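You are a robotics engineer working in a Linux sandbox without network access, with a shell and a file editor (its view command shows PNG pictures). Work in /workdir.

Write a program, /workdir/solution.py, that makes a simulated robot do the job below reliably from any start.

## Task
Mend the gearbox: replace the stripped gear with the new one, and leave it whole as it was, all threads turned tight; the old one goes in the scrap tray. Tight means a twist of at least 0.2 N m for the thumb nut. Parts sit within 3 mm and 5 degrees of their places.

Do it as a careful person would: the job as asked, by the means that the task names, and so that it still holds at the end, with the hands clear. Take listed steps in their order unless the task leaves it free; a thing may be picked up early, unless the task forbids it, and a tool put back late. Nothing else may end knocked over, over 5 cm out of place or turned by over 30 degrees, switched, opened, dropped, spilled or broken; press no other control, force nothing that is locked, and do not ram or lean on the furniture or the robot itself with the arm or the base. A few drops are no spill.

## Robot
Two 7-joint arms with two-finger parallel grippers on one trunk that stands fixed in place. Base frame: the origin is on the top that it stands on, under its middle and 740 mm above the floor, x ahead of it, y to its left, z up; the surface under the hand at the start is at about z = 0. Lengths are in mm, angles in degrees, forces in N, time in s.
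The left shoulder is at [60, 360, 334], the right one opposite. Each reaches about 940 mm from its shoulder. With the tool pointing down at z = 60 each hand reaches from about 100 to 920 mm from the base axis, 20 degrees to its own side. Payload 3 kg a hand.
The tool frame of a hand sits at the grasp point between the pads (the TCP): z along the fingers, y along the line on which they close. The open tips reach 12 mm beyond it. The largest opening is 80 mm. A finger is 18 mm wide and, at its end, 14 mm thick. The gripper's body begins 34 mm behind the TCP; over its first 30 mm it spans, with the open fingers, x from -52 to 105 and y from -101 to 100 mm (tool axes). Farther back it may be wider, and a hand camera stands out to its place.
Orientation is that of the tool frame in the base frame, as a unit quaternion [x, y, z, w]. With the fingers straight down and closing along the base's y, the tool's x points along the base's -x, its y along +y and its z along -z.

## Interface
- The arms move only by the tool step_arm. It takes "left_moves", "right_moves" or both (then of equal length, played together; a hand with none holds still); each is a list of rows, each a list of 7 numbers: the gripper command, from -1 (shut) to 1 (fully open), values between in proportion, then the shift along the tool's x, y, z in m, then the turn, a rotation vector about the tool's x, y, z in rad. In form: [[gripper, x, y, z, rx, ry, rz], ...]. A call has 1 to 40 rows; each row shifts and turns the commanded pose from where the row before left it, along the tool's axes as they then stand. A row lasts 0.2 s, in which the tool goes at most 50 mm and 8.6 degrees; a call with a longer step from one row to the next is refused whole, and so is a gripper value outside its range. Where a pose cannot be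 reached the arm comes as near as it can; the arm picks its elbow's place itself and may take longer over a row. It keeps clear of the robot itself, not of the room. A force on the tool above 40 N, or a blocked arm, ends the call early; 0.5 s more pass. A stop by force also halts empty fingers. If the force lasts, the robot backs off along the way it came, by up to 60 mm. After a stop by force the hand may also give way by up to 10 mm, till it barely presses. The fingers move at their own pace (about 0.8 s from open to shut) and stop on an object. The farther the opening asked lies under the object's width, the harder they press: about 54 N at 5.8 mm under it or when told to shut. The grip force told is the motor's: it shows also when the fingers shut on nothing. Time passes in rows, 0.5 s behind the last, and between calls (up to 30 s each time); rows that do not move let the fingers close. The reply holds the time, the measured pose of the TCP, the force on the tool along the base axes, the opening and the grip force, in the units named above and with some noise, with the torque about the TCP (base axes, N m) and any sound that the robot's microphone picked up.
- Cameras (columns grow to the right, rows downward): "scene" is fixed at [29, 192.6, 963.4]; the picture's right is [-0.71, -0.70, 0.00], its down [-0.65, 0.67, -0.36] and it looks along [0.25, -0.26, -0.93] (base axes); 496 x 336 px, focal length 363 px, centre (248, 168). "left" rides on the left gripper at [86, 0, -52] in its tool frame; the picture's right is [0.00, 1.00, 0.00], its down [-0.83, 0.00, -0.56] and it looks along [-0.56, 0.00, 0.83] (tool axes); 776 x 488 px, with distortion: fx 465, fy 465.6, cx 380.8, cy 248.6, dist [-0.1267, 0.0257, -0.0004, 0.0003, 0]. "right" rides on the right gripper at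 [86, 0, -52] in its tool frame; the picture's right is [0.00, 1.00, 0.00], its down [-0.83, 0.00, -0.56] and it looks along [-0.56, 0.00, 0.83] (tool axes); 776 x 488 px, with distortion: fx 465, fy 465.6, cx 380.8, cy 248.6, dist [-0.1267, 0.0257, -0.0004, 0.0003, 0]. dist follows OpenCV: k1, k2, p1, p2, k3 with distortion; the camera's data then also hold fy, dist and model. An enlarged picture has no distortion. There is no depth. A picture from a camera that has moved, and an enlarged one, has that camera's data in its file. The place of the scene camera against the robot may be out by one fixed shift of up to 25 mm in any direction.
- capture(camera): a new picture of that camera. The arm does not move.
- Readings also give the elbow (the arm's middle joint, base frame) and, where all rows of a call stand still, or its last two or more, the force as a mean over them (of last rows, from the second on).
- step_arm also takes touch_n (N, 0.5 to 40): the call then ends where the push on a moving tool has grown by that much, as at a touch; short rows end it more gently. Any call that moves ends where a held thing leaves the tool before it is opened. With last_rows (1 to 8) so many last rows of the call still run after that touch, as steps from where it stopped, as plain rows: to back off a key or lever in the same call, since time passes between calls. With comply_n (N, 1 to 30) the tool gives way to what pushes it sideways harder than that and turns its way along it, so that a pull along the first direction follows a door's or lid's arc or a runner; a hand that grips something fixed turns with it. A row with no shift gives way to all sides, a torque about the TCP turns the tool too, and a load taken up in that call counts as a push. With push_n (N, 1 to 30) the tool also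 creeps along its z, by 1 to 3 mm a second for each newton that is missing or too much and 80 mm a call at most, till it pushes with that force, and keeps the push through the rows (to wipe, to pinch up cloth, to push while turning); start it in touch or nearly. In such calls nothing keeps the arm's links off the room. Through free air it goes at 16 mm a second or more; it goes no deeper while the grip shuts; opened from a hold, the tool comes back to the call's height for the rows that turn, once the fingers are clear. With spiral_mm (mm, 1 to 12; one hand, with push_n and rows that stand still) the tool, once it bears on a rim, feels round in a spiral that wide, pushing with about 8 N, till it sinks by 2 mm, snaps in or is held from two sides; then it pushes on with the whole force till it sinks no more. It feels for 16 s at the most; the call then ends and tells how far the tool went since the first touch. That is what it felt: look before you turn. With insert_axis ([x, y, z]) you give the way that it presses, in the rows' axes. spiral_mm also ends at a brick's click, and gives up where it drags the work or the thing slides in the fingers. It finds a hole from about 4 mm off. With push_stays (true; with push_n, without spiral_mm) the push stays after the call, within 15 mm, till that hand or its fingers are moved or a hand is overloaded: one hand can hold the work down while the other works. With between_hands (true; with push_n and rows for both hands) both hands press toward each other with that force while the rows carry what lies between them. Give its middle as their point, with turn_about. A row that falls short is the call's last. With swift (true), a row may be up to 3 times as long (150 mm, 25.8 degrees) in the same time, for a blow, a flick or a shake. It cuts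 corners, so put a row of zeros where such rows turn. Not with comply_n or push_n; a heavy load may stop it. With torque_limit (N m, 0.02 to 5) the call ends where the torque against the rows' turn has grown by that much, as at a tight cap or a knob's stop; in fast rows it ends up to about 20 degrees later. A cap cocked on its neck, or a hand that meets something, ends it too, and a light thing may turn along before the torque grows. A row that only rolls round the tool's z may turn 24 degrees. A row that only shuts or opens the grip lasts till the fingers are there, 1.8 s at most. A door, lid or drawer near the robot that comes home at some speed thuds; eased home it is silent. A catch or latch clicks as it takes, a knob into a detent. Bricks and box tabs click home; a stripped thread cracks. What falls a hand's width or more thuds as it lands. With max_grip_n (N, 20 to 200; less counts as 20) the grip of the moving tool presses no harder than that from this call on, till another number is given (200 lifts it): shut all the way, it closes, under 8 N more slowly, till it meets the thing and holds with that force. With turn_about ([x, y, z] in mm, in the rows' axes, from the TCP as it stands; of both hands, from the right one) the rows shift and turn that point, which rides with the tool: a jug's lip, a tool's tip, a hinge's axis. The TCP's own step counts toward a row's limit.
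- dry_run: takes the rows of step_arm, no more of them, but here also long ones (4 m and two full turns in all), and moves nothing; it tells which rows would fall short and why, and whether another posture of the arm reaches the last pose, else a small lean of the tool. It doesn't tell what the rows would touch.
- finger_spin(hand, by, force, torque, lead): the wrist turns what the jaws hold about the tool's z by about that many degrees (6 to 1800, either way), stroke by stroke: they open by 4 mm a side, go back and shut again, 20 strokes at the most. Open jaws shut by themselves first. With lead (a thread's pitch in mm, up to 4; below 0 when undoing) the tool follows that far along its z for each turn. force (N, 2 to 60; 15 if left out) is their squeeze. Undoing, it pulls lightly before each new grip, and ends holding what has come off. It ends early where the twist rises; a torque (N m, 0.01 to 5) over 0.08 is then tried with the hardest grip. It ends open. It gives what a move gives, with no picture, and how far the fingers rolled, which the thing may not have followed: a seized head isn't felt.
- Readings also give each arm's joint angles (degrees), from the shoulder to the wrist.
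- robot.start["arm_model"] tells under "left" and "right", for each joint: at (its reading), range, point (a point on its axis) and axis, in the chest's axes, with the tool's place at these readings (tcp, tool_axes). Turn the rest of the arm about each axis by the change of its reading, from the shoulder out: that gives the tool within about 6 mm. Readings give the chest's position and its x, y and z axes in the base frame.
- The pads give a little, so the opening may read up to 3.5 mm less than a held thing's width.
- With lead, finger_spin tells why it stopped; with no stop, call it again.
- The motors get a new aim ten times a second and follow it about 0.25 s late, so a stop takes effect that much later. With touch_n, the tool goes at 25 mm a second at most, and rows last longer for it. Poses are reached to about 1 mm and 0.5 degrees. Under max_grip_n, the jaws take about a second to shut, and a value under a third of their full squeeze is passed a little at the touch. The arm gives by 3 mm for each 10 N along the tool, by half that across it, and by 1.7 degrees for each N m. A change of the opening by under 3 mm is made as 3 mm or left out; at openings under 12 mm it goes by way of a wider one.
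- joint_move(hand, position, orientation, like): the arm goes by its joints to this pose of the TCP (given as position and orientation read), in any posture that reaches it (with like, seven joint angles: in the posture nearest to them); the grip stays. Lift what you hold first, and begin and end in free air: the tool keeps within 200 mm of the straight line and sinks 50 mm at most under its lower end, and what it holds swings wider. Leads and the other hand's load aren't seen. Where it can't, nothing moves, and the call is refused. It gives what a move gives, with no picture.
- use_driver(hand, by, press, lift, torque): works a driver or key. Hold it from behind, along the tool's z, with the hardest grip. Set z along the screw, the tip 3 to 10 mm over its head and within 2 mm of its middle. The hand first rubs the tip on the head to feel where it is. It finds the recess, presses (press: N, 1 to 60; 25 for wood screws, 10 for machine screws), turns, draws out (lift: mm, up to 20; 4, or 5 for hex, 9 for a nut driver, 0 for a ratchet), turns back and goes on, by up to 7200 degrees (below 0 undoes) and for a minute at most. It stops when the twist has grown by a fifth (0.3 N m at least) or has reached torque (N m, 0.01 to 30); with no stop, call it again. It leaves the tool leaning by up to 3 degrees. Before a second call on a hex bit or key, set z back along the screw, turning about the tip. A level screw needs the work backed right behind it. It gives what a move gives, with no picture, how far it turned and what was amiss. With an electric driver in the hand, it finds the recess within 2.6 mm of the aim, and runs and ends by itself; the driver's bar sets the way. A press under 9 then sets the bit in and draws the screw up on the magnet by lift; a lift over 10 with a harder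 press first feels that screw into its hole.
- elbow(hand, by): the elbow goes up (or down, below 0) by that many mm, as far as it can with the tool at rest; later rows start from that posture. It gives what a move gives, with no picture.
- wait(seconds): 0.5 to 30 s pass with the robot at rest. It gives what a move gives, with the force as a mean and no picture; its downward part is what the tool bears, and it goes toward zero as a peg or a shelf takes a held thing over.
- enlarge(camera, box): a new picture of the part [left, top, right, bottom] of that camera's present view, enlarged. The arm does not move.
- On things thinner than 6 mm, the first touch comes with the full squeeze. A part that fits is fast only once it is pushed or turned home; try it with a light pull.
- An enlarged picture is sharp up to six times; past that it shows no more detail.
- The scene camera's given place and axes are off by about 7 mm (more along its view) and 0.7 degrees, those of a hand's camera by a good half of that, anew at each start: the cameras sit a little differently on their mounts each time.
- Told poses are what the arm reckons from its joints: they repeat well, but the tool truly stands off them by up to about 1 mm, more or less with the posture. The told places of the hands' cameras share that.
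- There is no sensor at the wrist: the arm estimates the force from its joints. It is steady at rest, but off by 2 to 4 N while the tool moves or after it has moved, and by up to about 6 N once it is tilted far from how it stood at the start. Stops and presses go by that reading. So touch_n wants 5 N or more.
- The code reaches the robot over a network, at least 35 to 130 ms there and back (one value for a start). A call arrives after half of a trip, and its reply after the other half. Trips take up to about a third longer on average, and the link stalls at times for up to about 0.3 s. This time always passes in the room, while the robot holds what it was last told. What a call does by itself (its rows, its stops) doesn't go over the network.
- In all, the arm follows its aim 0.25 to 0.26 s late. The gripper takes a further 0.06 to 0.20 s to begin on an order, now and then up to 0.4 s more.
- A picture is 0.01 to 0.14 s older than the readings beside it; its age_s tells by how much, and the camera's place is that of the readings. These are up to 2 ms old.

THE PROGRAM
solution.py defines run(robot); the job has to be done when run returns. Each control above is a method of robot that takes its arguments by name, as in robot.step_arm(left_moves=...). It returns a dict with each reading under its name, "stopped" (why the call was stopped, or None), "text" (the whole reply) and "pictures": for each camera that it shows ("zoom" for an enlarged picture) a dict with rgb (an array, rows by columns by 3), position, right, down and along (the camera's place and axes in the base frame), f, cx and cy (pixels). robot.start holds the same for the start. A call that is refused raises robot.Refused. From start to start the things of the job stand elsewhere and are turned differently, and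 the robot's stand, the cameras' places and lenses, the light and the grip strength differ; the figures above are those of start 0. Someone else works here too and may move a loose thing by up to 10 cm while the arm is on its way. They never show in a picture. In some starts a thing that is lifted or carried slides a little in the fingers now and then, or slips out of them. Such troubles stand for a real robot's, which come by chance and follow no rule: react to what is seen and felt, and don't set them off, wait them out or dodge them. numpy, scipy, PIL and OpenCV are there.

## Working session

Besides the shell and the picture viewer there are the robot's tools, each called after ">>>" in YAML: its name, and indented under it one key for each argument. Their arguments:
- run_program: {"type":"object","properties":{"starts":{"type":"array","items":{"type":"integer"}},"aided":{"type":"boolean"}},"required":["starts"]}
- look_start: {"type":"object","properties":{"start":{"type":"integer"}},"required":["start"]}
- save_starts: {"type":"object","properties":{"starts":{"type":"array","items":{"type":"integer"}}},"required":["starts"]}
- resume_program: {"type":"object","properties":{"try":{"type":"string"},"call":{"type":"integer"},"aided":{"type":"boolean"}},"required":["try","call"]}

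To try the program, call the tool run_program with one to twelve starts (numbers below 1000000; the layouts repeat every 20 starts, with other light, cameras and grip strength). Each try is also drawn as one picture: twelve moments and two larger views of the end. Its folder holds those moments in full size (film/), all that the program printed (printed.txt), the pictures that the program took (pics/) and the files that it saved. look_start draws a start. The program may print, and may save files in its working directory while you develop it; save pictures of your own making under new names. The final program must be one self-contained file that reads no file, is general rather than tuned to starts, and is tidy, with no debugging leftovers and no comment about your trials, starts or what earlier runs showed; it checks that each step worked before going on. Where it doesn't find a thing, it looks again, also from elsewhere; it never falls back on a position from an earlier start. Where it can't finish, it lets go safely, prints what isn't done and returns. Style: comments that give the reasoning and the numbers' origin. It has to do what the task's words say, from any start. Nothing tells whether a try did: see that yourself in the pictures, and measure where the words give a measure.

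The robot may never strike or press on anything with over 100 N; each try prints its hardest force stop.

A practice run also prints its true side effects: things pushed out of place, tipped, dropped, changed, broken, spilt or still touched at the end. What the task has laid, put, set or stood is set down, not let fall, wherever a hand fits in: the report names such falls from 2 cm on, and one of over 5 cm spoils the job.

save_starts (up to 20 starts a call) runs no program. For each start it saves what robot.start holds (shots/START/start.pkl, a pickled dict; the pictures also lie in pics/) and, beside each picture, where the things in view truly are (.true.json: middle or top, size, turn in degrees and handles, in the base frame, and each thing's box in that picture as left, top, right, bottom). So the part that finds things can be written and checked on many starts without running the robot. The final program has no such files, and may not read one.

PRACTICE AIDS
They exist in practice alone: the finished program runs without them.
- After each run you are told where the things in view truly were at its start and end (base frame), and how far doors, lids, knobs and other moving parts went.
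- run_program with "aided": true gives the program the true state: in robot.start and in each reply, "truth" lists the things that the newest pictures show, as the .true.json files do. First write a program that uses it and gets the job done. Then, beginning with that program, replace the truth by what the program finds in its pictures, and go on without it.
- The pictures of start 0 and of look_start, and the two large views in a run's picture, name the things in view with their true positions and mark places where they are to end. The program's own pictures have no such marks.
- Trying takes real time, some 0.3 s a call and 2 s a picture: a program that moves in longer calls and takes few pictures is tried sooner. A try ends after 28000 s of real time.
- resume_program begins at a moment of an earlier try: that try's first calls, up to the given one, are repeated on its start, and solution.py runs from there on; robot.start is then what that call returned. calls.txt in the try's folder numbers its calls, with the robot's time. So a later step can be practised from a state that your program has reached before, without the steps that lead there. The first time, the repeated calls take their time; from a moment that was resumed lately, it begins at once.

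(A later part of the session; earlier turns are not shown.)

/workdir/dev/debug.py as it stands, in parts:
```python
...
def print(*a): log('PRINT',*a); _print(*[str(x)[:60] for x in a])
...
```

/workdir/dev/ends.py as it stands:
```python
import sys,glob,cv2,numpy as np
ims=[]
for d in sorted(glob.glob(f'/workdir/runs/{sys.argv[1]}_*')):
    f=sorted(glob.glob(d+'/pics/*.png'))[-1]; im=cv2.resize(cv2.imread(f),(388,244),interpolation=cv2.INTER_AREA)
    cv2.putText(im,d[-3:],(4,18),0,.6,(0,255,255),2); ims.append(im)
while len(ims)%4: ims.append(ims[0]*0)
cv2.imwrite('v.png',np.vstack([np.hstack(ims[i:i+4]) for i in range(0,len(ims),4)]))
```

>>> run_program:
  starts: [220,221,222,223,224,225,226,227,228,229]

```text
start 220: the program ran to its end; ended at 908 s after 413 calls; force stops 0; side effects: none; picture: runs/053_start220/film.png
truly, at the start (base frame, mm): gearbox base middle [291.0, 16.0, 39.0], turned -97.0 degrees; red gear middle [298.0, 79.0, 44.0], turned -97.0 degrees; new gear middle [248.0, -216.0, 24.0], turned 51.0 degrees; blue gear middle [289.0, -1.0, 49.0], turned -97.0 degrees; green gear middle [284.0, -45.0, 49.0], turned -97.0 degrees; clear cover middle [291.0, 16.0, 70.0], turned -97.0 degrees; thumb nut middle [303.0, 118.0, 72.0], turned -97.0 degrees; thumb nut middle [279.0, -85.0, 72.0], turned -97.0 degrees; stripped gear middle [297.0, 39.0, 44.0], turned -97.0 degrees; scrap top [287.0, 300.0, 4.0], turned -101.0 degrees; gearbox leaflet middle [543.0, 17.0, 133.0], turned -89.0 degrees; gear board middle [285.0, -222.0, 12.0], turned -55.0 degrees; scrap tray middle [287.0, 300.0, 14.0], turned -101.0 degrees
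truly, at the end (base frame, mm): gearbox base middle [292.0, 18.0, 39.0], turned -96.0 degrees; red gear middle [299.0, 80.0, 44.0], turned -96.0 degrees; new gear middle [294.0, 41.0, 44.0], turned 12.0 degrees; blue gear middle [290.0, 1.0, 49.0], turned 2.0 degrees; green gear middle [285.0, -44.0, 49.0], turned -96.0 degrees; clear cover middle [292.0, 18.0, 69.0], turned -96.0 degrees; thumb nut middle [303.0, 119.0, 72.0], turned -104.0 degrees; thumb nut middle [281.0, -83.0, 72.0], turned 99.0 degrees; stripped gear middle [290.0, 300.0, 19.0], turned -149.0 degrees; scrap top [287.0, 300.0, 4.0], turned -101.0 degrees
the cover stopped 7 mm over its place
A thumb nut is tight: it took 0.43 N m or more twice.
A thumb nut is tight: it took 0.49 N m or more twice.
The gearbox is mended, and the stripped gear lies in the scrap tray.

start 221: the program ran to its end; ended at 905 s after 389 calls; force stops 0; side effects: none; picture: runs/053_start221/film.png
truly, at the start (base frame, mm): gearbox base middle [285.0, 112.0, 39.0], turned -119.0 degrees; red gear middle [315.0, 167.0, 44.0], turned -119.0 degrees; new gear middle [301.0, -129.0, 24.0], turned 167.0 degrees; blue gear middle [276.0, 97.0, 49.0], turned -119.0 degrees; green gear middle [255.0, 57.0, 49.0], turned -119.0 degrees; clear cover middle [285.0, 112.0, 70.0], turned -119.0 degrees; thumb nut middle [334.0, 201.0, 72.0], turned -119.0 degrees; thumb nut middle [235.0, 22.0, 72.0], turned -119.0 degrees; stripped gear middle [298.0, 130.0, 44.0], turned -119.0 degrees; scrap top [284.0, 372.0, 4.0], turned -90.0 degrees; gearbox leaflet middle [544.0, 120.0, 133.0], turned -91.0 degrees; scrap tray middle [284.0, 372.0, 14.0], turned -90.0 degrees; gear board middle [318.0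, -80.0, 12.0], turned -90.0 degrees
truly, at the end (base frame, mm): gearbox base middle [285.0, 111.0, 39.0], turned -119.0 degrees; red gear middle [315.0, 166.0, 44.0], turned -119.0 degrees; new gear middle [296.0, 131.0, 44.0], turned 133.0 degrees; blue gear middle [277.0, 96.0, 49.0], turned -119.0 degrees; green gear middle [255.0, 57.0, 49.0], turned -119.0 degrees; clear cover middle [285.0, 111.0, 69.0], turned -119.0 degrees; thumb nut middle [334.0, 200.0, 72.0], turned -166.0 degrees; thumb nut middle [236.0, 22.0, 72.0], turned -165.0 degrees; stripped gear middle [288.0, 370.0, 19.0], turned -120.0 degrees; scrap top [284.0, 372.0, 4.0], turned -90.0 degrees
the fingers missed the cover
the cover has moved
A thumb nut is tight: it took 0.52 N m or more twice.
A thumb nut is tight: it took 0.46 N m or more twice.
The gearbox is mended, and the stripped gear lies in the scrap tray.

start 222: the program ran to its end; ended at 849 s after 373 calls; force stops 0; side effects: none; picture: runs/053_start222/film.png
truly, at the start (base frame, mm): gearbox base middle [316.0, 56.0, 39.0], turned -116.0 degrees; red gear middle [344.0, 113.0, 44.0], turned -116.0 degrees; new gear middle [224.0, -170.0, 23.0], turned -14.0 degrees; blue gear middle [308.0, 41.0, 49.0], turned -116.0 degrees; green gear middle [288.0, 1.0, 49.0], turned -116.0 degrees; clear cover middle [316.0, 56.0, 70.0], turned -116.0 degrees; thumb nut middle [361.0, 148.0, 72.0], turned -116.0 degrees; thumb nut middle [271.0, -35.0, 72.0], turned -116.0 degrees; stripped gear middle [329.0, 76.0, 44.0], turned -116.0 degrees; scrap top [273.0, 289.0, 4.0], turned -62.0 degrees; gearbox leaflet middle [526.0, 41.0, 133.0], turned -88.0 degrees; scrap tray middle [273.0, 289.0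, 14.0], turned -62.0 degrees
truly, at the end (base frame, mm): gearbox base middle [316.0, 58.0, 39.0], turned -117.0 degrees; red gear middle [344.0, 114.0, 44.0], turned -117.0 degrees; new gear middle [326.0, 78.0, 44.0], turned 27.0 degrees; blue gear middle [308.0, 43.0, 49.0], turned -2.0 degrees; green gear middle [287.0, 3.0, 49.0], turned -117.0 degrees; clear cover middle [316.0, 57.0, 69.0], turned -117.0 degrees; thumb nut middle [362.0, 149.0, 72.0], turned 55.0 degrees; thumb nut middle [269.0, -33.0, 72.0], turned -170.0 degrees; stripped gear middle [276.0, 285.0, 19.0], turned -135.0 degrees; scrap top [273.0, 289.0, 4.0], turned -62.0 degrees
A thumb nut is tight: it took 0.46 N m or more twice.
A thumb nut is tight: it took 0.39 N m or more twice.
The gearbox is mended, and the stripped gear lies in the scrap tray.

start 223: the program ran to its end; ended at 988 s after 420 calls; force stops 0; side effects: none; picture: runs/053_start223/film.png
truly, at the start (base frame, mm): gearbox base middle [316.0, 31.0, 39.0], turned -75.0 degrees; red gear middle [300.0, 92.0, 44.0], turned -75.0 degrees; new gear middle [278.0, -172.0, 24.0], turned -58.0 degrees; blue gear middle [321.0, 15.0, 49.0], turned -75.0 degrees; green gear middle [332.0, -28.0, 49.0], turned -75.0 degrees; clear cover middle [316.0, 31.0, 70.0], turned -75.0 degrees; thumb nut middle [290.0, 130.0, 72.0], turned -75.0 degrees; thumb nut middle [343.0, -67.0, 72.0], turned -75.0 degrees; stripped gear middle [313.0, 54.0, 44.0], turned -75.0 degrees; scrap top [297.0, 280.0, 4.0], turned -69.0 degrees; gearbox leaflet middle [519.0, -40.0, 133.0], turned -89.0 degrees; scrap tray middle [297.0, 280.0, 14.0], turned -69.0 degrees; gear board middle [226.0, -182.0, 12.0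], turned -103.0 degrees
truly, at the end (base frame, mm): gearbox base middle [316.0, 32.0, 39.0], turned -74.0 degrees; red gear middle [299.0, 93.0, 44.0], turned -79.0 degrees; new gear middle [310.0, 54.0, 44.0], turned -70.0 degrees; blue gear middle [321.0, 16.0, 49.0], turned -159.0 degrees; green gear middle [333.0, -28.0, 49.0], turned -69.0 degrees; clear cover middle [317.0, 32.0, 69.0], turned -74.0 degrees; thumb nut middle [288.0, 130.0, 72.0], turned -90.0 degrees; thumb nut middle [344.0, -66.0, 72.0], turned 127.0 degrees; stripped gear middle [295.0, 282.0, 19.0], turned 15.0 degrees; scrap top [297.0, 280.0, 4.0], turned -69.0 degrees
the new gear slipped out of the fingers
the cover stopped 2 mm over its place
A thumb nut is tight: it took 0.41 N m or more twice.
A thumb nut is tight: it took 0.32 N m or more twice.
The gearbox is mended, and the stripped gear lies in the scrap tray.

start 224: the program ran to its end; ended at 803 s after 367 calls; force stops 0; side effects: none; picture: runs/053_start224/film.png
truly, at the start (base frame, mm): gearbox base middle [305.0, 7.0, 39.0], turned -72.0 degrees; red gear middle [285.0, 67.0, 44.0], turned -72.0 degrees; new gear middle [341.0, -213.0, 22.0], turned 167.0 degrees; blue gear middle [310.0, -9.0, 49.0], turned -72.0 degrees; green gear middle [324.0, -52.0, 49.0], turned -72.0 degrees; clear cover middle [305.0, 7.0, 70.0], turned -72.0 degrees; thumb nut middle [273.0, 104.0, 72.0], turned -72.0 degrees; thumb nut middle [337.0, -90.0, 72.0], turned -72.0 degrees; stripped gear middle [300.0, 30.0, 44.0], turned -72.0 degrees; scrap top [343.0, 295.0, 4.0], turned -74.0 degrees; gearbox leaflet middle [588.0, 23.0, 133.0], turned -82.0 degrees; scrap tray middle [343.0, 295.0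, 14.0], turned -74.0 degrees; gear board middle [353.0, -277.0, 12.0], turned -57.0 degrees
truly, at the end (base frame, mm): gearbox base middle [305.0, 8.0, 39.0], turned -71.0 degrees; red gear middle [285.0, 67.0, 44.0], turned -70.0 degrees; new gear middle [298.0, 29.0, 44.0], turned 108.0 degrees; blue gear middle [310.0, -8.0, 49.0], turned -70.0 degrees; green gear middle [325.0, -51.0, 49.0], turned -71.0 degrees; clear cover middle [305.0, 8.0, 69.0], turned -71.0 degrees; thumb nut middle [272.0, 104.0, 72.0], turned -13.0 degrees; thumb nut middle [338.0, -89.0, 72.0], turned 137.0 degrees; stripped gear middle [343.0, 298.0, 19.0], turned 15.0 degrees; scrap top [343.0, 295.0, 4.0], turned -74.0 degrees
A thumb nut is tight: it took 0.39 N m or more twice.
A thumb nut is tight: it took 0.45 N m or more twice.
The gearbox is mended, and the stripped gear lies in the scrap tray.

start 225: the program ran to its end; ended at 874 s after 393 calls; force stops 0; side effects: none; picture: runs/053_start225/film.png
truly, at the start (base frame, mm): gearbox base middle [300.0, -17.0, 39.0], turned -90.0 degrees; red gear middle [300.0, 46.0, 44.0], turned -90.0 degrees; new gear middle [304.0, -328.0, 24.0], turned -122.0 degrees; blue gear middle [300.0, -34.0, 49.0], turned -90.0 degrees; green gear middle [299.0, -79.0, 49.0], turned -90.0 degrees; clear cover middle [300.0, -17.0, 70.0], turned -90.0 degrees; thumb nut middle [300.0, 85.0, 72.0], turned -90.0 degrees; thumb nut middle [299.0, -119.0, 72.0], turned -90.0 degrees; stripped gear middle [303.0, 6.0, 44.0], turned -90.0 degrees; scrap top [303.0, 205.0, 4.0], turned -72.0 degrees; gearbox leaflet middle [590.0, -7.0, 133.0], turned -84.0 degrees; gear board middle [353.0, -316.0, 12.0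], turned -126.0 degrees; scrap tray middle [303.0, 205.0, 14.0], turned -72.0 degrees
truly, at the end (base frame, mm): gearbox base middle [300.0, -15.0, 39.0], turned -89.0 degrees; red gear middle [300.0, 48.0, 44.0], turned -90.0 degrees; new gear middle [300.0, 8.0, 44.0], turned -53.0 degrees; blue gear middle [300.0, -31.0, 49.0], turned -155.0 degrees; green gear middle [301.0, -76.0, 49.0], turned -89.0 degrees; clear cover middle [300.0, -14.0, 69.0], turned -89.0 degrees; thumb nut middle [299.0, 87.0, 72.0], turned 158.0 degrees; thumb nut middle [301.0, -117.0, 72.0], turned -176.0 degrees; stripped gear middle [304.0, 203.0, 19.0], turned -135.0 degrees; scrap top [303.0, 205.0, 4.0], turned -72.0 degrees
A thumb nut is tight: it took 0.37 N m or more twice.
A thumb nut is tight: it took 0.36 N m or more twice.
The gearbox is mended, and the stripped gear lies in the scrap tray.

start 226: the program ran to its end; ended at 1144 s after 570 calls; force stops 0; side effects: none; picture: runs/053_start226/film.png
truly, at the start (base frame, mm): gearbox base middle [193.0, -118.0, 39.0], turned -60.0 degrees; red gear middle [161.0, -64.0, 44.0], turned -60.0 degrees; new gear middle [348.0, -356.0, 24.0], turned 68.0 degrees; blue gear middle [201.0, -133.0, 49.0], turned -60.0 degrees; green gear middle [224.0, -172.0, 49.0], turned -60.0 degrees; clear cover middle [193.0, -118.0, 70.0], turned -60.0 degrees; thumb nut middle [142.0, -30.0, 72.0], turned -60.0 degrees; thumb nut middle [244.0, -206.0, 72.0], turned -60.0 degrees; stripped gear middle [184.0, -97.0, 44.0], turned -60.0 degrees; scrap top [292.0, 165.0, 4.0], turned -115.0 degrees; gearbox leaflet middle [579.0, -122.0, 133.0], turned -91.0 degrees; gear board middle [333.0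, -328.0, 12.0], turned -82.0 degrees; scrap tray middle [292.0, 165.0, 14.0], turned -115.0 degrees
truly, at the end (base frame, mm): gearbox base middle [192.0, -114.0, 39.0], turned -60.0 degrees; red gear middle [160.0, -60.0, 44.0], turned -60.0 degrees; new gear middle [181.0, -94.0, 44.0], turned 84.0 degrees; blue gear middle [201.0, -129.0, 49.0], turned -109.0 degrees; green gear middle [223.0, -168.0, 49.0], turned -60.0 degrees; clear cover middle [192.0, -114.0, 69.0], turned -60.0 degrees; thumb nut middle [141.0, -26.0, 72.0], turned -77.0 degrees; thumb nut middle [243.0, -202.0, 72.0], turned -176.0 degrees; stripped gear middle [290.0, 163.0, 19.0], turned 119.0 degrees; scrap top [292.0, 165.0, 4.0], turned -115.0 degrees
A thumb nut is tight: it took 0.40 N m or more twice.
A thumb nut is tight: it took 0.49 N m or more twice.
The gearbox is mended, and the stripped gear lies in the scrap tray.

start 227: the program ran to its end; ended at 863 s after 379 calls; force stops 0; side effects: none; picture: runs/053_start227/film.png
truly, at the start (base frame, mm): gearbox base middle [361.0, -71.0, 39.0], turned -89.0 degrees; red gear middle [360.0, -8.0, 44.0], turned -89.0 degrees; new gear middle [294.0, -332.0, 21.0], turned 121.0 degrees; blue gear middle [361.0, -88.0, 49.0], turned -89.0 degrees; green gear middle [362.0, -133.0, 49.0], turned -89.0 degrees; clear cover middle [361.0, -71.0, 70.0], turned -89.0 degrees; thumb nut middle [359.0, 31.0, 72.0], turned -89.0 degrees; thumb nut middle [363.0, -173.0, 72.0], turned -89.0 degrees; stripped gear middle [364.0, -48.0, 44.0], turned -89.0 degrees; scrap top [296.0, 192.0, 4.0], turned -113.0 degrees; gear board middle [353.0, -271.0, 12.0], turned -89.0 degrees; gearbox leaflet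 middle [575.0, -79.0, 133.0], turned -92.0 degrees; scrap tray middle [296.0, 192.0, 14.0], turned -113.0 degrees
truly, at the end (base frame, mm): gearbox base middle [361.0, -70.0, 39.0], turned -88.0 degrees; red gear middle [359.0, -8.0, 44.0], turned -92.0 degrees; new gear middle [360.0, -48.0, 44.0], turned 56.0 degrees; blue gear middle [362.0, -88.0, 49.0], turned -72.0 degrees; green gear middle [363.0, -132.0, 49.0], turned -88.0 degrees; clear cover middle [361.0, -71.0, 69.0], turned -88.0 degrees; thumb nut middle [358.0, 31.0, 72.0], turned -112.0 degrees; thumb nut middle [364.0, -172.0, 72.0], turned 95.0 degrees; stripped gear middle [294.0, 195.0, 19.0], turned 15.0 degrees; scrap top [296.0, 193.0, 4.0], turned -113.0 degrees
the cover slipped out of the fingers
A thumb nut is tight: it took 0.36 N m or more twice.
A thumb nut is tight: it took 0.34 N m or more twice.
The gearbox is mended, and the stripped gear lies in the scrap tray.

start 228: the program ran to its end; ended at 850 s after 382 calls; force stops 0; side effects: none; picture: runs/053_start228/film.png
truly, at the start (base frame, mm): gearbox base middle [263.0, -24.0, 39.0], turned -141.0 degrees; red gear middle [312.0, 16.0, 44.0], turned -141.0 degrees; new gear middle [404.0, -227.0, 24.0], turned -128.0 degrees; blue gear middle [250.0, -34.0, 49.0], turned -141.0 degrees; green gear middle [215.0, -63.0, 49.0], turned -141.0 degrees; clear cover middle [263.0, -24.0, 70.0], turned -141.0 degrees; thumb nut middle [343.0, 41.0, 72.0], turned -141.0 degrees; thumb nut middle [184.0, -88.0, 72.0], turned -141.0 degrees; stripped gear middle [283.0, -11.0, 44.0], turned -141.0 degrees; scrap top [346.0, 279.0, 4.0], turned -122.0 degrees; scrap tray middle [346.0, 279.0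, 14.0], turned -122.0 degrees; gearbox leaflet middle [607.0, -15.0, 133.0], turned -87.0 degrees; gear board middle [398.0, -222.0, 12.0], turned -128.0 degrees
truly, at the end (base frame, mm): gearbox base middle [262.0, -21.0, 39.0], turned -142.0 degrees; red gear middle [312.0, 18.0, 44.0], turned -142.0 degrees; new gear middle [280.0, -7.0, 44.0], turned -106.0 degrees; blue gear middle [249.0, -31.0, 49.0], turned -126.0 degrees; green gear middle [214.0, -59.0, 49.0], turned -142.0 degrees; clear cover middle [262.0, -21.0, 69.0], turned -142.0 degrees; thumb nut middle [342.0, 42.0, 72.0], turned 161.0 degrees; thumb nut middle [182.0, -84.0, 72.0], turned 175.0 degrees; stripped gear middle [349.0, 276.0, 19.0], turned -150.0 degrees; scrap top [346.0, 279.0, 4.0], turned -122.0 degrees
A thumb nut is tight: it took 0.46 N m or more twice.
A thumb nut is tight: it took 0.51 N m or more twice.
The gearbox is mended, and the stripped gear lies in the scrap tray.

start 229: the program ran to its end; ended at 894 s after 400 calls; force stops 0; side effects: none; picture: runs/053_start229/film.png
truly, at the start (base frame, mm): gearbox base middle [322.0, -80.0, 39.0], turned -68.0 degrees; red gear middle [299.0, -22.0, 44.0], turned -68.0 degrees; new gear middle [408.0, -317.0, 23.0], turned 14.0 degrees; blue gear middle [328.0, -96.0, 49.0], turned -68.0 degrees; green gear middle [345.0, -138.0, 49.0], turned -68.0 degrees; clear cover middle [322.0, -80.0, 70.0], turned -68.0 degrees; thumb nut middle [284.0, 15.0, 72.0], turned -68.0 degrees; thumb nut middle [360.0, -175.0, 72.0], turned -68.0 degrees; stripped gear middle [316.0, -58.0, 44.0], turned -68.0 degrees; scrap top [311.0, 173.0, 4.0], turned 35.0 degrees; gearbox leaflet middle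 [602.0, 4.0, 133.0], turned -97.0 degrees; gear board middle [344.0, -319.0, 12.0], turned -71.0 degrees; scrap tray middle [311.0, 173.0, 14.0], turned 35.0 degrees
truly, at the end (base frame, mm): gearbox base middle [322.0, -79.0, 39.0], turned -69.0 degrees; red gear middle [299.0, -21.0, 44.0], turned -68.0 degrees; new gear middle [314.0, -58.0, 44.0], turned -32.0 degrees; blue gear middle [328.0, -95.0, 49.0], turned -68.0 degrees; green gear middle [345.0, -137.0, 49.0], turned -69.0 degrees; clear cover middle [322.0, -80.0, 69.0], turned -69.0 degrees; thumb nut middle [285.0, 15.0, 72.0], turned 163.0 degrees; thumb nut middle [359.0, -174.0, 72.0], turned 82.0 degrees; stripped gear middle [310.0, 180.0, 19.0], turned 15.0 degrees; scrap top [311.0, 173.0, 4.0], turned 35.0 degrees
A thumb nut is tight: it took 0.36 N m or more twice.
A thumb nut is tight: it took 0.31 N m or more twice.
The gearbox is mended, and the stripped gear lies in the scrap tray.
```

```bash
cd /workdir/dev; python ends.py 053; md5sum ../solution.py
```

```text
edf3c05ddc7f49a725147a41d6c352a4  ../solution.py
```

View /workdir/dev/v.png

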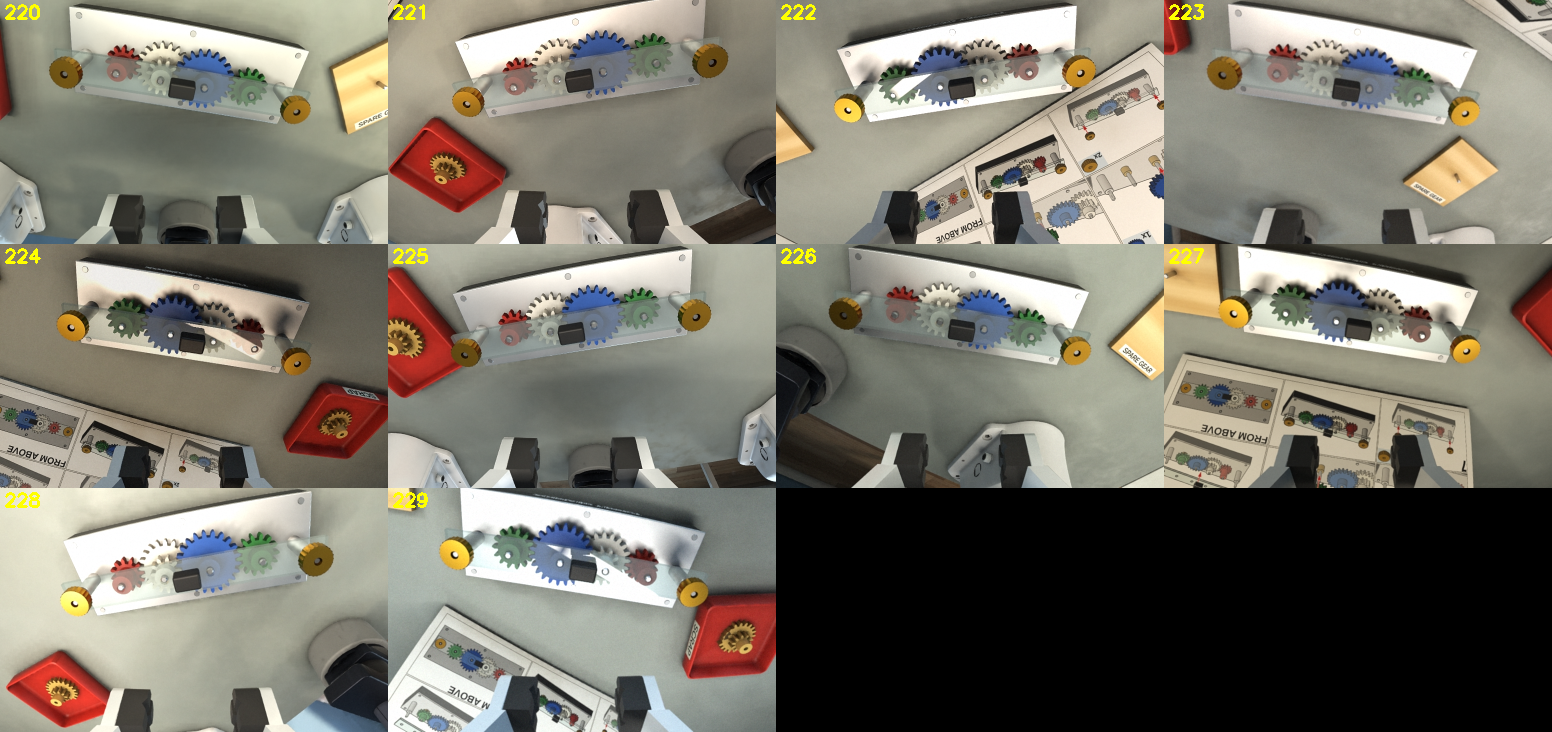

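View /workdir/runs/053_start226/film.png

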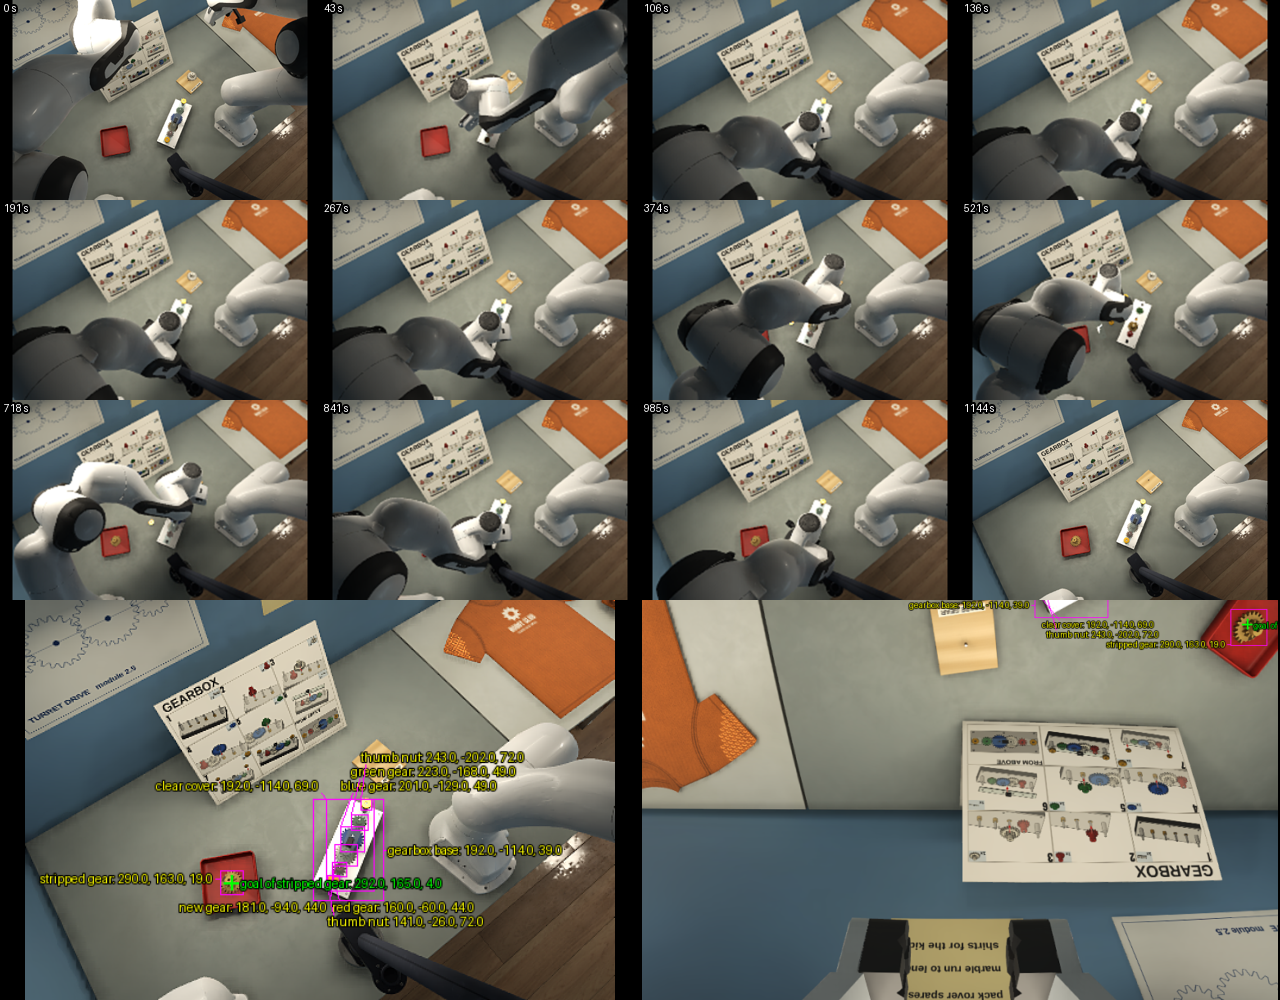

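>>> run_program:
  starts: [230,231,232,233,234,235,236,237,238,239]

```text
start 230: the program ran to its end; ended at 896 s after 378 calls; force stops 0; side effects: none; picture: runs/054_start230/film.png
truly, at the start (base frame, mm): gearbox base middle [303.0, 50.0, 39.0], turned -96.0 degrees; new gear middle [263.0, -149.0, 24.0], turned -116.0 degrees; blue gear middle [301.0, 33.0, 49.0], turned -96.0 degrees; green gear middle [296.0, -12.0, 49.0], turned -96.0 degrees; clear cover middle [303.0, 50.0, 70.0], turned -96.0 degrees; stripped gear middle [308.0, 72.0, 44.0], turned -96.0 degrees; scrap top [283.0, 355.0, 4.0], turned -98.0 degrees; gearbox leaflet middle [579.0, 44.0, 133.0], turned -88.0 degrees; scrap tray middle [283.0, 355.0, 14.0], turned -98.0 degrees
truly, at the end (base frame, mm): gearbox base middle [304.0, 51.0, 39.0], turned -96.0 degrees; red gear middle [310.0, 113.0, 44.0], turned -96.0 degrees; new gear middle [306.0, 73.0, 44.0], turned -24.0 degrees; blue gear middle [302.0, 34.0, 49.0], turned -47.0 degrees; green gear middle [297.0, -11.0, 49.0], turned -96.0 degrees; clear cover middle [304.0, 51.0, 69.0], turned -96.0 degrees; thumb nut middle [315.0, 152.0, 72.0], turned -126.0 degrees; thumb nut middle [293.0, -51.0, 72.0], turned 109.0 degrees; stripped gear middle [285.0, 356.0, 19.0], turned -119.0 degrees; scrap top [283.0, 355.0, 4.0], turned -98.0 degrees
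A thumb nut is tight: it took 0.36 N m or more twice.
A thumb nut is tight: it took 0.43 N m or more twice.
The gearbox is mended, and the stripped gear lies in the scrap tray.

start 231: the program ran to its end; ended at 886 s after 394 calls; force stops 0; side effects: none; picture: runs/054_start231/film.png
truly, at the start (base frame, mm): gearbox base middle [244.0, 33.0, 39.0], turned -107.0 degrees; red gear middle [262.0, 94.0, 44.0], turned -107.0 degrees; new gear middle [370.0, -212.0, 22.0], turned -46.0 degrees; blue gear middle [239.0, 17.0, 49.0], turned -107.0 degrees; green gear middle [226.0, -26.0, 49.0], turned -107.0 degrees; clear cover middle [244.0, 33.0, 70.0], turned -107.0 degrees; thumb nut middle [273.0, 131.0, 72.0], turned -107.0 degrees; thumb nut middle [214.0, -64.0, 72.0], turned -107.0 degrees; stripped gear middle [253.0, 55.0, 44.0], turned -107.0 degrees; scrap top [291.0, 296.0, 4.0], turned -101.0 degrees; gearbox leaflet middle [585.0, 11.0, 133.0], turned -84.0 degrees; scrap tray middle [291.0, 296.0, 14.0], turned -101.0 degrees; gear board middle [331.0, -270.0, 12.0], turned -94.0 degrees
truly, at the end (base frame, mm): gearbox base middle [244.0, 34.0, 39.0], turned -107.0 degrees; red gear middle [262.0, 95.0, 44.0], turned -106.0 degrees; new gear middle [250.0, 57.0, 44.0], turned 1.0 degrees; blue gear middle [239.0, 18.0, 49.0], turned -139.0 degrees; green gear middle [226.0, -25.0, 49.0], turned -107.0 degrees; clear cover middle [244.0, 35.0, 69.0], turned -107.0 degrees; thumb nut middle [273.0, 132.0, 72.0], turned -145.0 degrees; thumb nut middle [214.0, -63.0, 72.0], turned 86.0 degrees; stripped gear middle [294.0, 295.0, 19.0], turned -149.0 degrees; scrap top [291.0, 296.0, 4.0], turned -101.0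 degrees
the fingers missed the blue gear
the blue gear has moved
A thumb nut is tight: it took 0.38 N m or more twice.
A thumb nut is tight: it took 0.48 N m or more twice.
The gearbox is mended, and the stripped gear lies in the scrap tray.

start 232: the program ran to its end; ended at 1026 s after 487 calls; force stops 0; side effects: none; picture: runs/054_start232/film.png
truly, at the start (base frame, mm): gearbox base middle [259.0, -2.0, 39.0], turned -168.0 degrees; red gear middle [320.0, 12.0, 44.0], turned -168.0 degrees; new gear middle [434.0, -240.0, 22.0], turned -8.0 degrees; blue gear middle [242.0, -5.0, 49.0], turned -168.0 degrees; green gear middle [198.0, -15.0, 49.0], turned -168.0 degrees; clear cover middle [259.0, -2.0, 70.0], turned -168.0 degrees; thumb nut middle [358.0, 20.0, 72.0], turned -168.0 degrees; thumb nut middle [159.0, -23.0, 72.0], turned -168.0 degrees; stripped gear middle [282.0, 0.0, 44.0], turned -168.0 degrees; scrap top [298.0, 244.0, 4.0], turned -152.0 degrees; gearbox leaflet middle [603.0, 71.0, 133.0], turned -95.0 degrees; gear board middle [394.0, -185.0, 12.0], turned -127.0 degrees; scrap tray middle [298.0, 244.0, 14.0], turned -152.0 degrees
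truly, at the end (base frame, mm): gearbox base middle [256.0, 1.0, 39.0], turned -169.0 degrees; red gear middle [318.0, 12.0, 44.0], turned -168.0 degrees; new gear middle [279.0, 5.0, 44.0], turned 11.0 degrees; blue gear middle [240.0, -3.0, 49.0], turned -169.0 degrees; green gear middle [195.0, -11.0, 49.0], turned -169.0 degrees; clear cover middle [256.0, 1.0, 69.0], turned -169.0 degrees; thumb nut middle [356.0, 20.0, 72.0], turned -109.0 degrees; thumb nut middle [156.0, -19.0, 72.0], turned -120.0 degrees; stripped gear middle [297.0, 248.0, 19.0], turned -150.0 degrees; scrap top [298.0, 244.0, 4.0], turned -152.0 degrees
A thumb nut is tight: it took 0.46 N m or more twice.
A thumb nut is tight: it took 0.36 N m or more twice.
The gearbox is mended, and the stripped gear lies in the scrap tray.

start 233: the program ran to its end; ended at 822 s after 368 calls; force stops 0; side effects: none; picture: runs/054_start233/film.png
truly, at the start (base frame, mm): gearbox base middle [410.0, 38.0, 39.0], turned -99.0 degrees; red gear middle [420.0, 101.0, 44.0], turned -99.0 degrees; new gear middle [306.0, -244.0, 24.0], turned 21.0 degrees; blue gear middle [407.0, 22.0, 49.0], turned -99.0 degrees; green gear middle [400.0, -23.0, 49.0], turned -99.0 degrees; clear cover middle [410.0, 38.0, 70.0], turned -99.0 degrees; thumb nut middle [426.0, 139.0, 72.0], turned -99.0 degrees; thumb nut middle [394.0, -62.0, 72.0], turned -99.0 degrees; stripped gear middle [416.0, 61.0, 44.0], turned -99.0 degrees; scrap top [291.0, 283.0, 4.0], turned -114.0 degrees; gearbox leaflet middle [610.0, -35.0, 133.0], turned -85.0 degrees; gear board middle [349.0, -222.0, 12.0], turned -109.0 degrees; scrap tray middle [291.0, 283.0, 14.0], turned -114.0 degrees
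truly, at the end (base frame, mm): gearbox base middle [409.0, 38.0, 39.0], turned -98.0 degrees; red gear middle [419.0, 100.0, 44.0], turned -98.0 degrees; new gear middle [413.0, 60.0, 44.0], turned 117.0 degrees; blue gear middle [407.0, 21.0, 49.0], turned -81.0 degrees; green gear middle [400.0, -23.0, 49.0], turned -98.0 degrees; clear cover middle [410.0, 38.0, 69.0], turned -98.0 degrees; thumb nut middle [425.0, 139.0, 72.0], turned -170.0 degrees; thumb nut middle [394.0, -63.0, 72.0], turned -124.0 degrees; stripped gear middle [295.0, 279.0, 19.0], turned -134.0 degrees; scrap top [291.0, 283.0, 4.0], turned -114.0 degrees
A thumb nut is tight: it took 0.51 N m or more twice.
A thumb nut is tight: it took 0.30 N m or more twice.
The gearbox is mended, and the stripped gear lies in the scrap tray.

start 234: the program ran to its end; ended at 836 s after 363 calls; force stops 0; side effects: none; picture: runs/054_start234/film.png
truly, at the start (base frame, mm): gearbox base middle [275.0, -20.0, 39.0], turned -116.0 degrees; red gear middle [302.0, 37.0, 44.0], turned -116.0 degrees; new gear middle [347.0, -262.0, 24.0], turned 40.0 degrees; blue gear middle [267.0, -35.0, 49.0], turned -116.0 degrees; green gear middle [247.0, -75.0, 49.0], turned -116.0 degrees; clear cover middle [275.0, -20.0, 70.0], turned -116.0 degrees; thumb nut middle [320.0, 72.0, 72.0], turned -116.0 degrees; thumb nut middle [229.0, -111.0, 72.0], turned -116.0 degrees; stripped gear middle [287.0, 0.0, 44.0], turned -116.0 degrees; scrap top [349.0, 204.0, 4.0], turned 19.0 degrees; gearbox leaflet middle [601.0, -30.0, 133.0], turned -95.0 degrees; scrap tray middle [349.0, 204.0, 14.0], turned 19.0 degrees; gear board middle [389.0, -259.0, 12.0], turned -83.0 degrees
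truly, at the end (base frame, mm): gearbox base middle [275.0, -19.0, 39.0], turned -117.0 degrees; red gear middle [303.0, 38.0, 44.0], turned -120.0 degrees; new gear middle [285.0, 2.0, 44.0], turned 63.0 degrees; blue gear middle [267.0, -34.0, 49.0], turned -117.0 degrees; green gear middle [247.0, -74.0, 49.0], turned -117.0 degrees; clear cover middle [274.0, -19.0, 69.0], turned -117.0 degrees; thumb nut middle [321.0, 72.0, 72.0], turned -153.0 degrees; thumb nut middle [228.0, -109.0, 72.0], turned -129.0 degrees; stripped gear middle [352.0, 204.0, 19.0], turned -150.0 degrees; scrap top [349.0, 204.0, 4.0], turned 19.0 degrees
A thumb nut is tight: it took 0.51 N m or more twice.
A thumb nut is tight: it took 0.51 N m or more twice.
The gearbox is mended, and the stripped gear lies in the scrap tray.

start 235: the program ran to its end; ended at 830 s after 345 calls; force stops 0; side effects: none; picture: runs/054_start235/film.png
truly, at the start (base frame, mm): gearbox base middle [284.0, -121.0, 39.0], turned -47.0 degrees; red gear middle [241.0, -75.0, 44.0], turned -47.0 degrees; new gear middle [359.0, -319.0, 24.0], turned 137.0 degrees; blue gear middle [296.0, -134.0, 49.0], turned -47.0 degrees; green gear middle [327.0, -167.0, 49.0], turned -47.0 degrees; clear cover middle [284.0, -121.0, 70.0], turned -47.0 degrees; thumb nut middle [215.0, -47.0, 72.0], turned -47.0 degrees; thumb nut middle [354.0, -196.0, 72.0], turned -47.0 degrees; stripped gear middle [271.0, -102.0, 44.0], turned -47.0 degrees; scrap top [369.0, 141.0, 4.0], turned 130.0 degrees; gearbox leaflet middle [609.0, -39.0, 133.0], turned -86.0 degrees; gear board middle [403.0, -337.0, 12.0], turned -114.0 degrees; scrap tray middle [369.0, 141.0, 14.0], turned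 130.0 degrees
truly, at the end (base frame, mm): gearbox base middle [282.0, -120.0, 39.0], turned -47.0 degrees; red gear middle [240.0, -74.0, 44.0], turned -47.0 degrees; new gear middle [267.0, -103.0, 44.0], turned 169.0 degrees; blue gear middle [294.0, -132.0, 49.0], turned -96.0 degrees; green gear middle [325.0, -165.0, 49.0], turned -48.0 degrees; clear cover middle [282.0, -120.0, 69.0], turned -47.0 degrees; thumb nut middle [213.0, -45.0, 72.0], turned -176.0 degrees; thumb nut middle [352.0, -194.0, 72.0], turned -166.0 degrees; stripped gear middle [367.0, 147.0, 19.0], turned 0.0 degrees; scrap top [369.0, 141.0, 4.0], turned 130.0 degrees
A thumb nut is tight: it took 0.36 N m or more twice.
A thumb nut is tight: it took 0.51 N m or more twice.
The gearbox is mended, and the stripped gear lies in the scrap tray.

start 236: the program ran to its end; ended at 883 s after 375 calls; force stops 0; side effects: none; picture: runs/054_start236/film.png
truly, at the start (base frame, mm): gearbox base middle [227.0, 69.0, 39.0], turned -39.0 degrees; red gear middle [178.0, 108.0, 44.0], turned -39.0 degrees; new gear middle [328.0, -216.0, 22.0], turned 34.0 degrees; blue gear middle [240.0, 58.0, 49.0], turned -39.0 degrees; green gear middle [275.0, 30.0, 49.0], turned -39.0 degrees; clear cover middle [227.0, 69.0, 70.0], turned -39.0 degrees; thumb nut middle [147.0, 133.0, 72.0], turned -39.0 degrees; thumb nut middle [306.0, 5.0, 72.0], turned -39.0 degrees; stripped gear middle [211.0, 85.0, 44.0], turned -39.0 degrees; scrap top [322.0, 333.0, 4.0], turned -82.0 degrees; gearbox leaflet middle [537.0, 27.0, 133.0], turned -84.0 degrees; scrap tray middle [322.0, 333.0, 14.0], turned -82.0 degrees; gear board middle [259.0, -174.0, 12.0], turned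 -79.0 degrees
truly, at the end (base frame, mm): gearbox base middle [225.0, 69.0, 39.0], turned -40.0 degrees; red gear middle [177.0, 110.0, 44.0], turned -40.0 degrees; new gear middle [208.0, 84.0, 44.0], turned 32.0 degrees; blue gear middle [238.0, 59.0, 49.0], turned -40.0 degrees; green gear middle [273.0, 30.0, 49.0], turned -40.0 degrees; clear cover middle [225.0, 69.0, 69.0], turned -40.0 degrees; thumb nut middle [148.0, 135.0, 72.0], turned 145.0 degrees; thumb nut middle [303.0, 4.0, 72.0], turned -22.0 degrees; stripped gear middle [320.0, 335.0, 19.0], turned 15.0 degrees; scrap top [322.0, 333.0, 4.0], turned -82.0 degrees
A thumb nut is tight: it took 0.46 N m or more twice.
A thumb nut is tight: it took 0.33 N m or more twice.
The gearbox is mended, and the stripped gear lies in the scrap tray.

start 237: the program ran to its end; ended at 868 s after 383 calls; force stops 0; side effects: none; picture: runs/054_start237/film.png
truly, at the start (base frame, mm): gearbox base middle [388.0, -55.0, 39.0], turned -89.0 degrees; red gear middle [387.0, 8.0, 44.0], turned -89.0 degrees; new gear middle [276.0, -301.0, 22.0], turned -124.0 degrees; blue gear middle [388.0, -72.0, 49.0], turned -89.0 degrees; green gear middle [389.0, -117.0, 49.0], turned -89.0 degrees; clear cover middle [388.0, -55.0, 70.0], turned -89.0 degrees; thumb nut middle [387.0, 47.0, 72.0], turned -89.0 degrees; thumb nut middle [389.0, -157.0, 72.0], turned -89.0 degrees; stripped gear middle [391.0, -31.0, 44.0], turned -89.0 degrees; scrap top [296.0, 242.0, 4.0], turned -80.0 degrees; gearbox leaflet middle [583.0, -43.0, 133.0], turned -88.0 degrees; gear board middle [324.0, -244.0, 12.0], turned -95.0 degrees; scrap tray middle [296.0, 242.0, 14.0], turned -80.0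 degrees
truly, at the end (base frame, mm): gearbox base middle [388.0, -54.0, 39.0], turned -89.0 degrees; red gear middle [387.0, 9.0, 44.0], turned -90.0 degrees; new gear middle [388.0, -31.0, 44.0], turned -125.0 degrees; blue gear middle [389.0, -71.0, 49.0], turned -88.0 degrees; green gear middle [389.0, -116.0, 49.0], turned -89.0 degrees; clear cover middle [388.0, -55.0, 69.0], turned -89.0 degrees; thumb nut middle [387.0, 48.0, 72.0], turned -62.0 degrees; thumb nut middle [390.0, -156.0, 72.0], turned 130.0 degrees; stripped gear middle [297.0, 247.0, 19.0], turned 15.0 degrees; scrap top [296.0, 242.0, 4.0], turned -80.0 degrees
A thumb nut is tight: it took 0.35 N m or more twice.
the thumb nut was not in its place
A thumb nut is tight: it took 0.49 N m or more twice.
The gearbox is mended, and the stripped gear lies in the scrap tray.

start 238: the program ran to its end; ended at 872 s after 390 calls; force stops 0; side effects: none; picture: runs/054_start238/film.png
truly, at the start (base frame, mm): gearbox base middle [303.0, 18.0, 39.0], turned -122.0 degrees; red gear middle [337.0, 71.0, 44.0], turned -122.0 degrees; new gear middle [252.0, -213.0, 24.0], turned 24.0 degrees; blue gear middle [294.0, 4.0, 49.0], turned -122.0 degrees; green gear middle [270.0, -35.0, 49.0], turned -122.0 degrees; clear cover middle [303.0, 18.0, 70.0], turned -122.0 degrees; thumb nut middle [357.0, 104.0, 72.0], turned -122.0 degrees; thumb nut middle [249.0, -68.0, 72.0], turned -122.0 degrees; stripped gear middle [318.0, 36.0, 44.0], turned -122.0 degrees; gearbox leaflet middle [525.0, 70.0, 133.0], turned -90.0 degrees; scrap tray middle [274.0, 298.0, 14.0], turned -160.0 degrees; gear board middle [258.0, -178.0, 12.0], turned -85.0 degrees
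truly, at the end (base frame, mm): gearbox base middle [303.0, 19.0, 39.0], turned -122.0 degrees; red gear middle [336.0, 72.0, 44.0], turned -122.0 degrees; new gear middle [315.0, 38.0, 44.0], turned 58.0 degrees; blue gear middle [294.0, 4.0, 49.0], turned -121.0 degrees; green gear middle [270.0, -34.0, 49.0], turned -122.0 degrees; clear cover middle [304.0, 19.0, 69.0], turned -122.0 degrees; thumb nut middle [357.0, 105.0, 72.0], turned -154.0 degrees; thumb nut middle [249.0, -68.0, 72.0], turned 136.0 degrees
A thumb nut is tight: it took 0.55 N m or more twice.
the fingers missed the thumb nut
the thumb nut was not in its place
A thumb nut is tight: it took 0.46 N m or more twice.
The gearbox is mended, and the stripped gear lies in the scrap tray.

start 239: the program ran to its end; ended at 844 s after 368 calls; force stops 0; side effects: none; picture: runs/054_start239/film.png
truly, at the start (base frame, mm): gearbox base middle [332.0, -37.0, 39.0], turned -86.0 degrees; red gear middle [327.0, 26.0, 44.0], turned -86.0 degrees; new gear middle [295.0, -286.0, 24.0], turned 36.0 degrees; blue gear middle [333.0, -54.0, 49.0], turned -86.0 degrees; green gear middle [337.0, -99.0, 49.0], turned -86.0 degrees; clear cover middle [332.0, -37.0, 70.0], turned -86.0 degrees; thumb nut middle [324.0, 65.0, 72.0], turned -86.0 degrees; thumb nut middle [340.0, -139.0, 72.0], turned -86.0 degrees; stripped gear middle [333.0, -14.0, 44.0], turned -86.0 degrees; scrap top [242.0, 238.0, 4.0], turned -112.0 degrees; gearbox leaflet middle [534.0, -80.0, 133.0], turned -97.0 degrees; gear board middle [240.0, -307.0, 12.0], turned -91.0 degrees; scrap tray middle [242.0, 238.0, 14.0], turned -112.0 degrees
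truly, at the end (base frame, mm): gearbox base middle [332.0, -37.0, 39.0], turned -86.0 degrees; red gear middle [327.0, 26.0, 44.0], turned -86.0 degrees; new gear middle [330.0, -14.0, 44.0], turned -13.0 degrees; blue gear middle [333.0, -53.0, 49.0], turned -102.0 degrees; green gear middle [337.0, -98.0, 49.0], turned -85.0 degrees; clear cover middle [332.0, -37.0, 69.0], turned -85.0 degrees; thumb nut middle [324.0, 65.0, 72.0], turned -98.0 degrees; thumb nut middle [340.0, -138.0, 72.0], turned 137.0 degrees; stripped gear middle [246.0, 234.0, 19.0], turned -136.0 degrees; scrap top [242.0, 238.0, 4.0], turned -112.0 degrees
A thumb nut is tight: it took 0.48 N m or more twice.
A thumb nut is tight: it took 0.48 N m or more twice.
The gearbox is mended, and the stripped gear lies in the scrap tray.
```

```bash
cd /workdir/dev; python ends.py 054; python - <<'EOF'
import cv2,glob,numpy as np
fs=sorted(glob.glob('/workdir/runs/054_start238/pics/*.png')); print(fs[-3:])
a=cv2.imread('/workdir/dev/v.png'); b=cv2.imread(fs[-2]); b=cv2.resize(b,(388,244)); cv2.putText(b,'238 tray',(4,22),0,0.8,(0,255,255),2)
a[488:732,776:1164]=b; cv2.imwrite('/workdir/dev/v.png',a)
EOF
cd ..; md5sum solution.py dev/final_v2.py runs/053_start220/solution.py runs/054_start239/solution.py; sed -n 1,20p solution.py; grep -n -i "open(\|pickle\|truth\|debug\|todo\|trial\|start [0-9]\|earlier run" solution.py
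```

```text
['/workdir/runs/054_start238/pics/430_left.png', '/workdir/runs/054_start238/pics/431_left.png', '/workdir/runs/054_start238/pics/433_left.png']
edf3c05ddc7f49a725147a41d6c352a4  solution.py
edf3c05ddc7f49a725147a41d6c352a4  dev/final_v2.py
edf3c05ddc7f49a725147a41d6c352a4  runs/053_start220/solution.py
edf3c05ddc7f49a725147a41d6c352a4  runs/054_start239/solution.py
"""Mend the gearbox: change the stripped gear for the new one, and put the old one in the scrap tray.

The thumb nuts, the clear cover and the blue gear come off and are laid on bare spots of the table. The
stripped gear goes in the tray. The new gear and the other parts go on in reverse order, and each nut is
turned until the wrist feels the twist that is asked.

Things are found by fitting the edges of simple solids to the pictures of the hands' cameras, and are
looked at again just before they are touched. Each step is checked by sight or by feel; one that went
wrong is begun again from what the cameras then show.
"""
import copy
from collections import namedtuple

import cv2
import numpy as np
from scipy.optimize import least_squares
from scipy.spatial.transform import Rotation


# ---------------------------------------------------------------- rigid frames (mm, degrees)
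```

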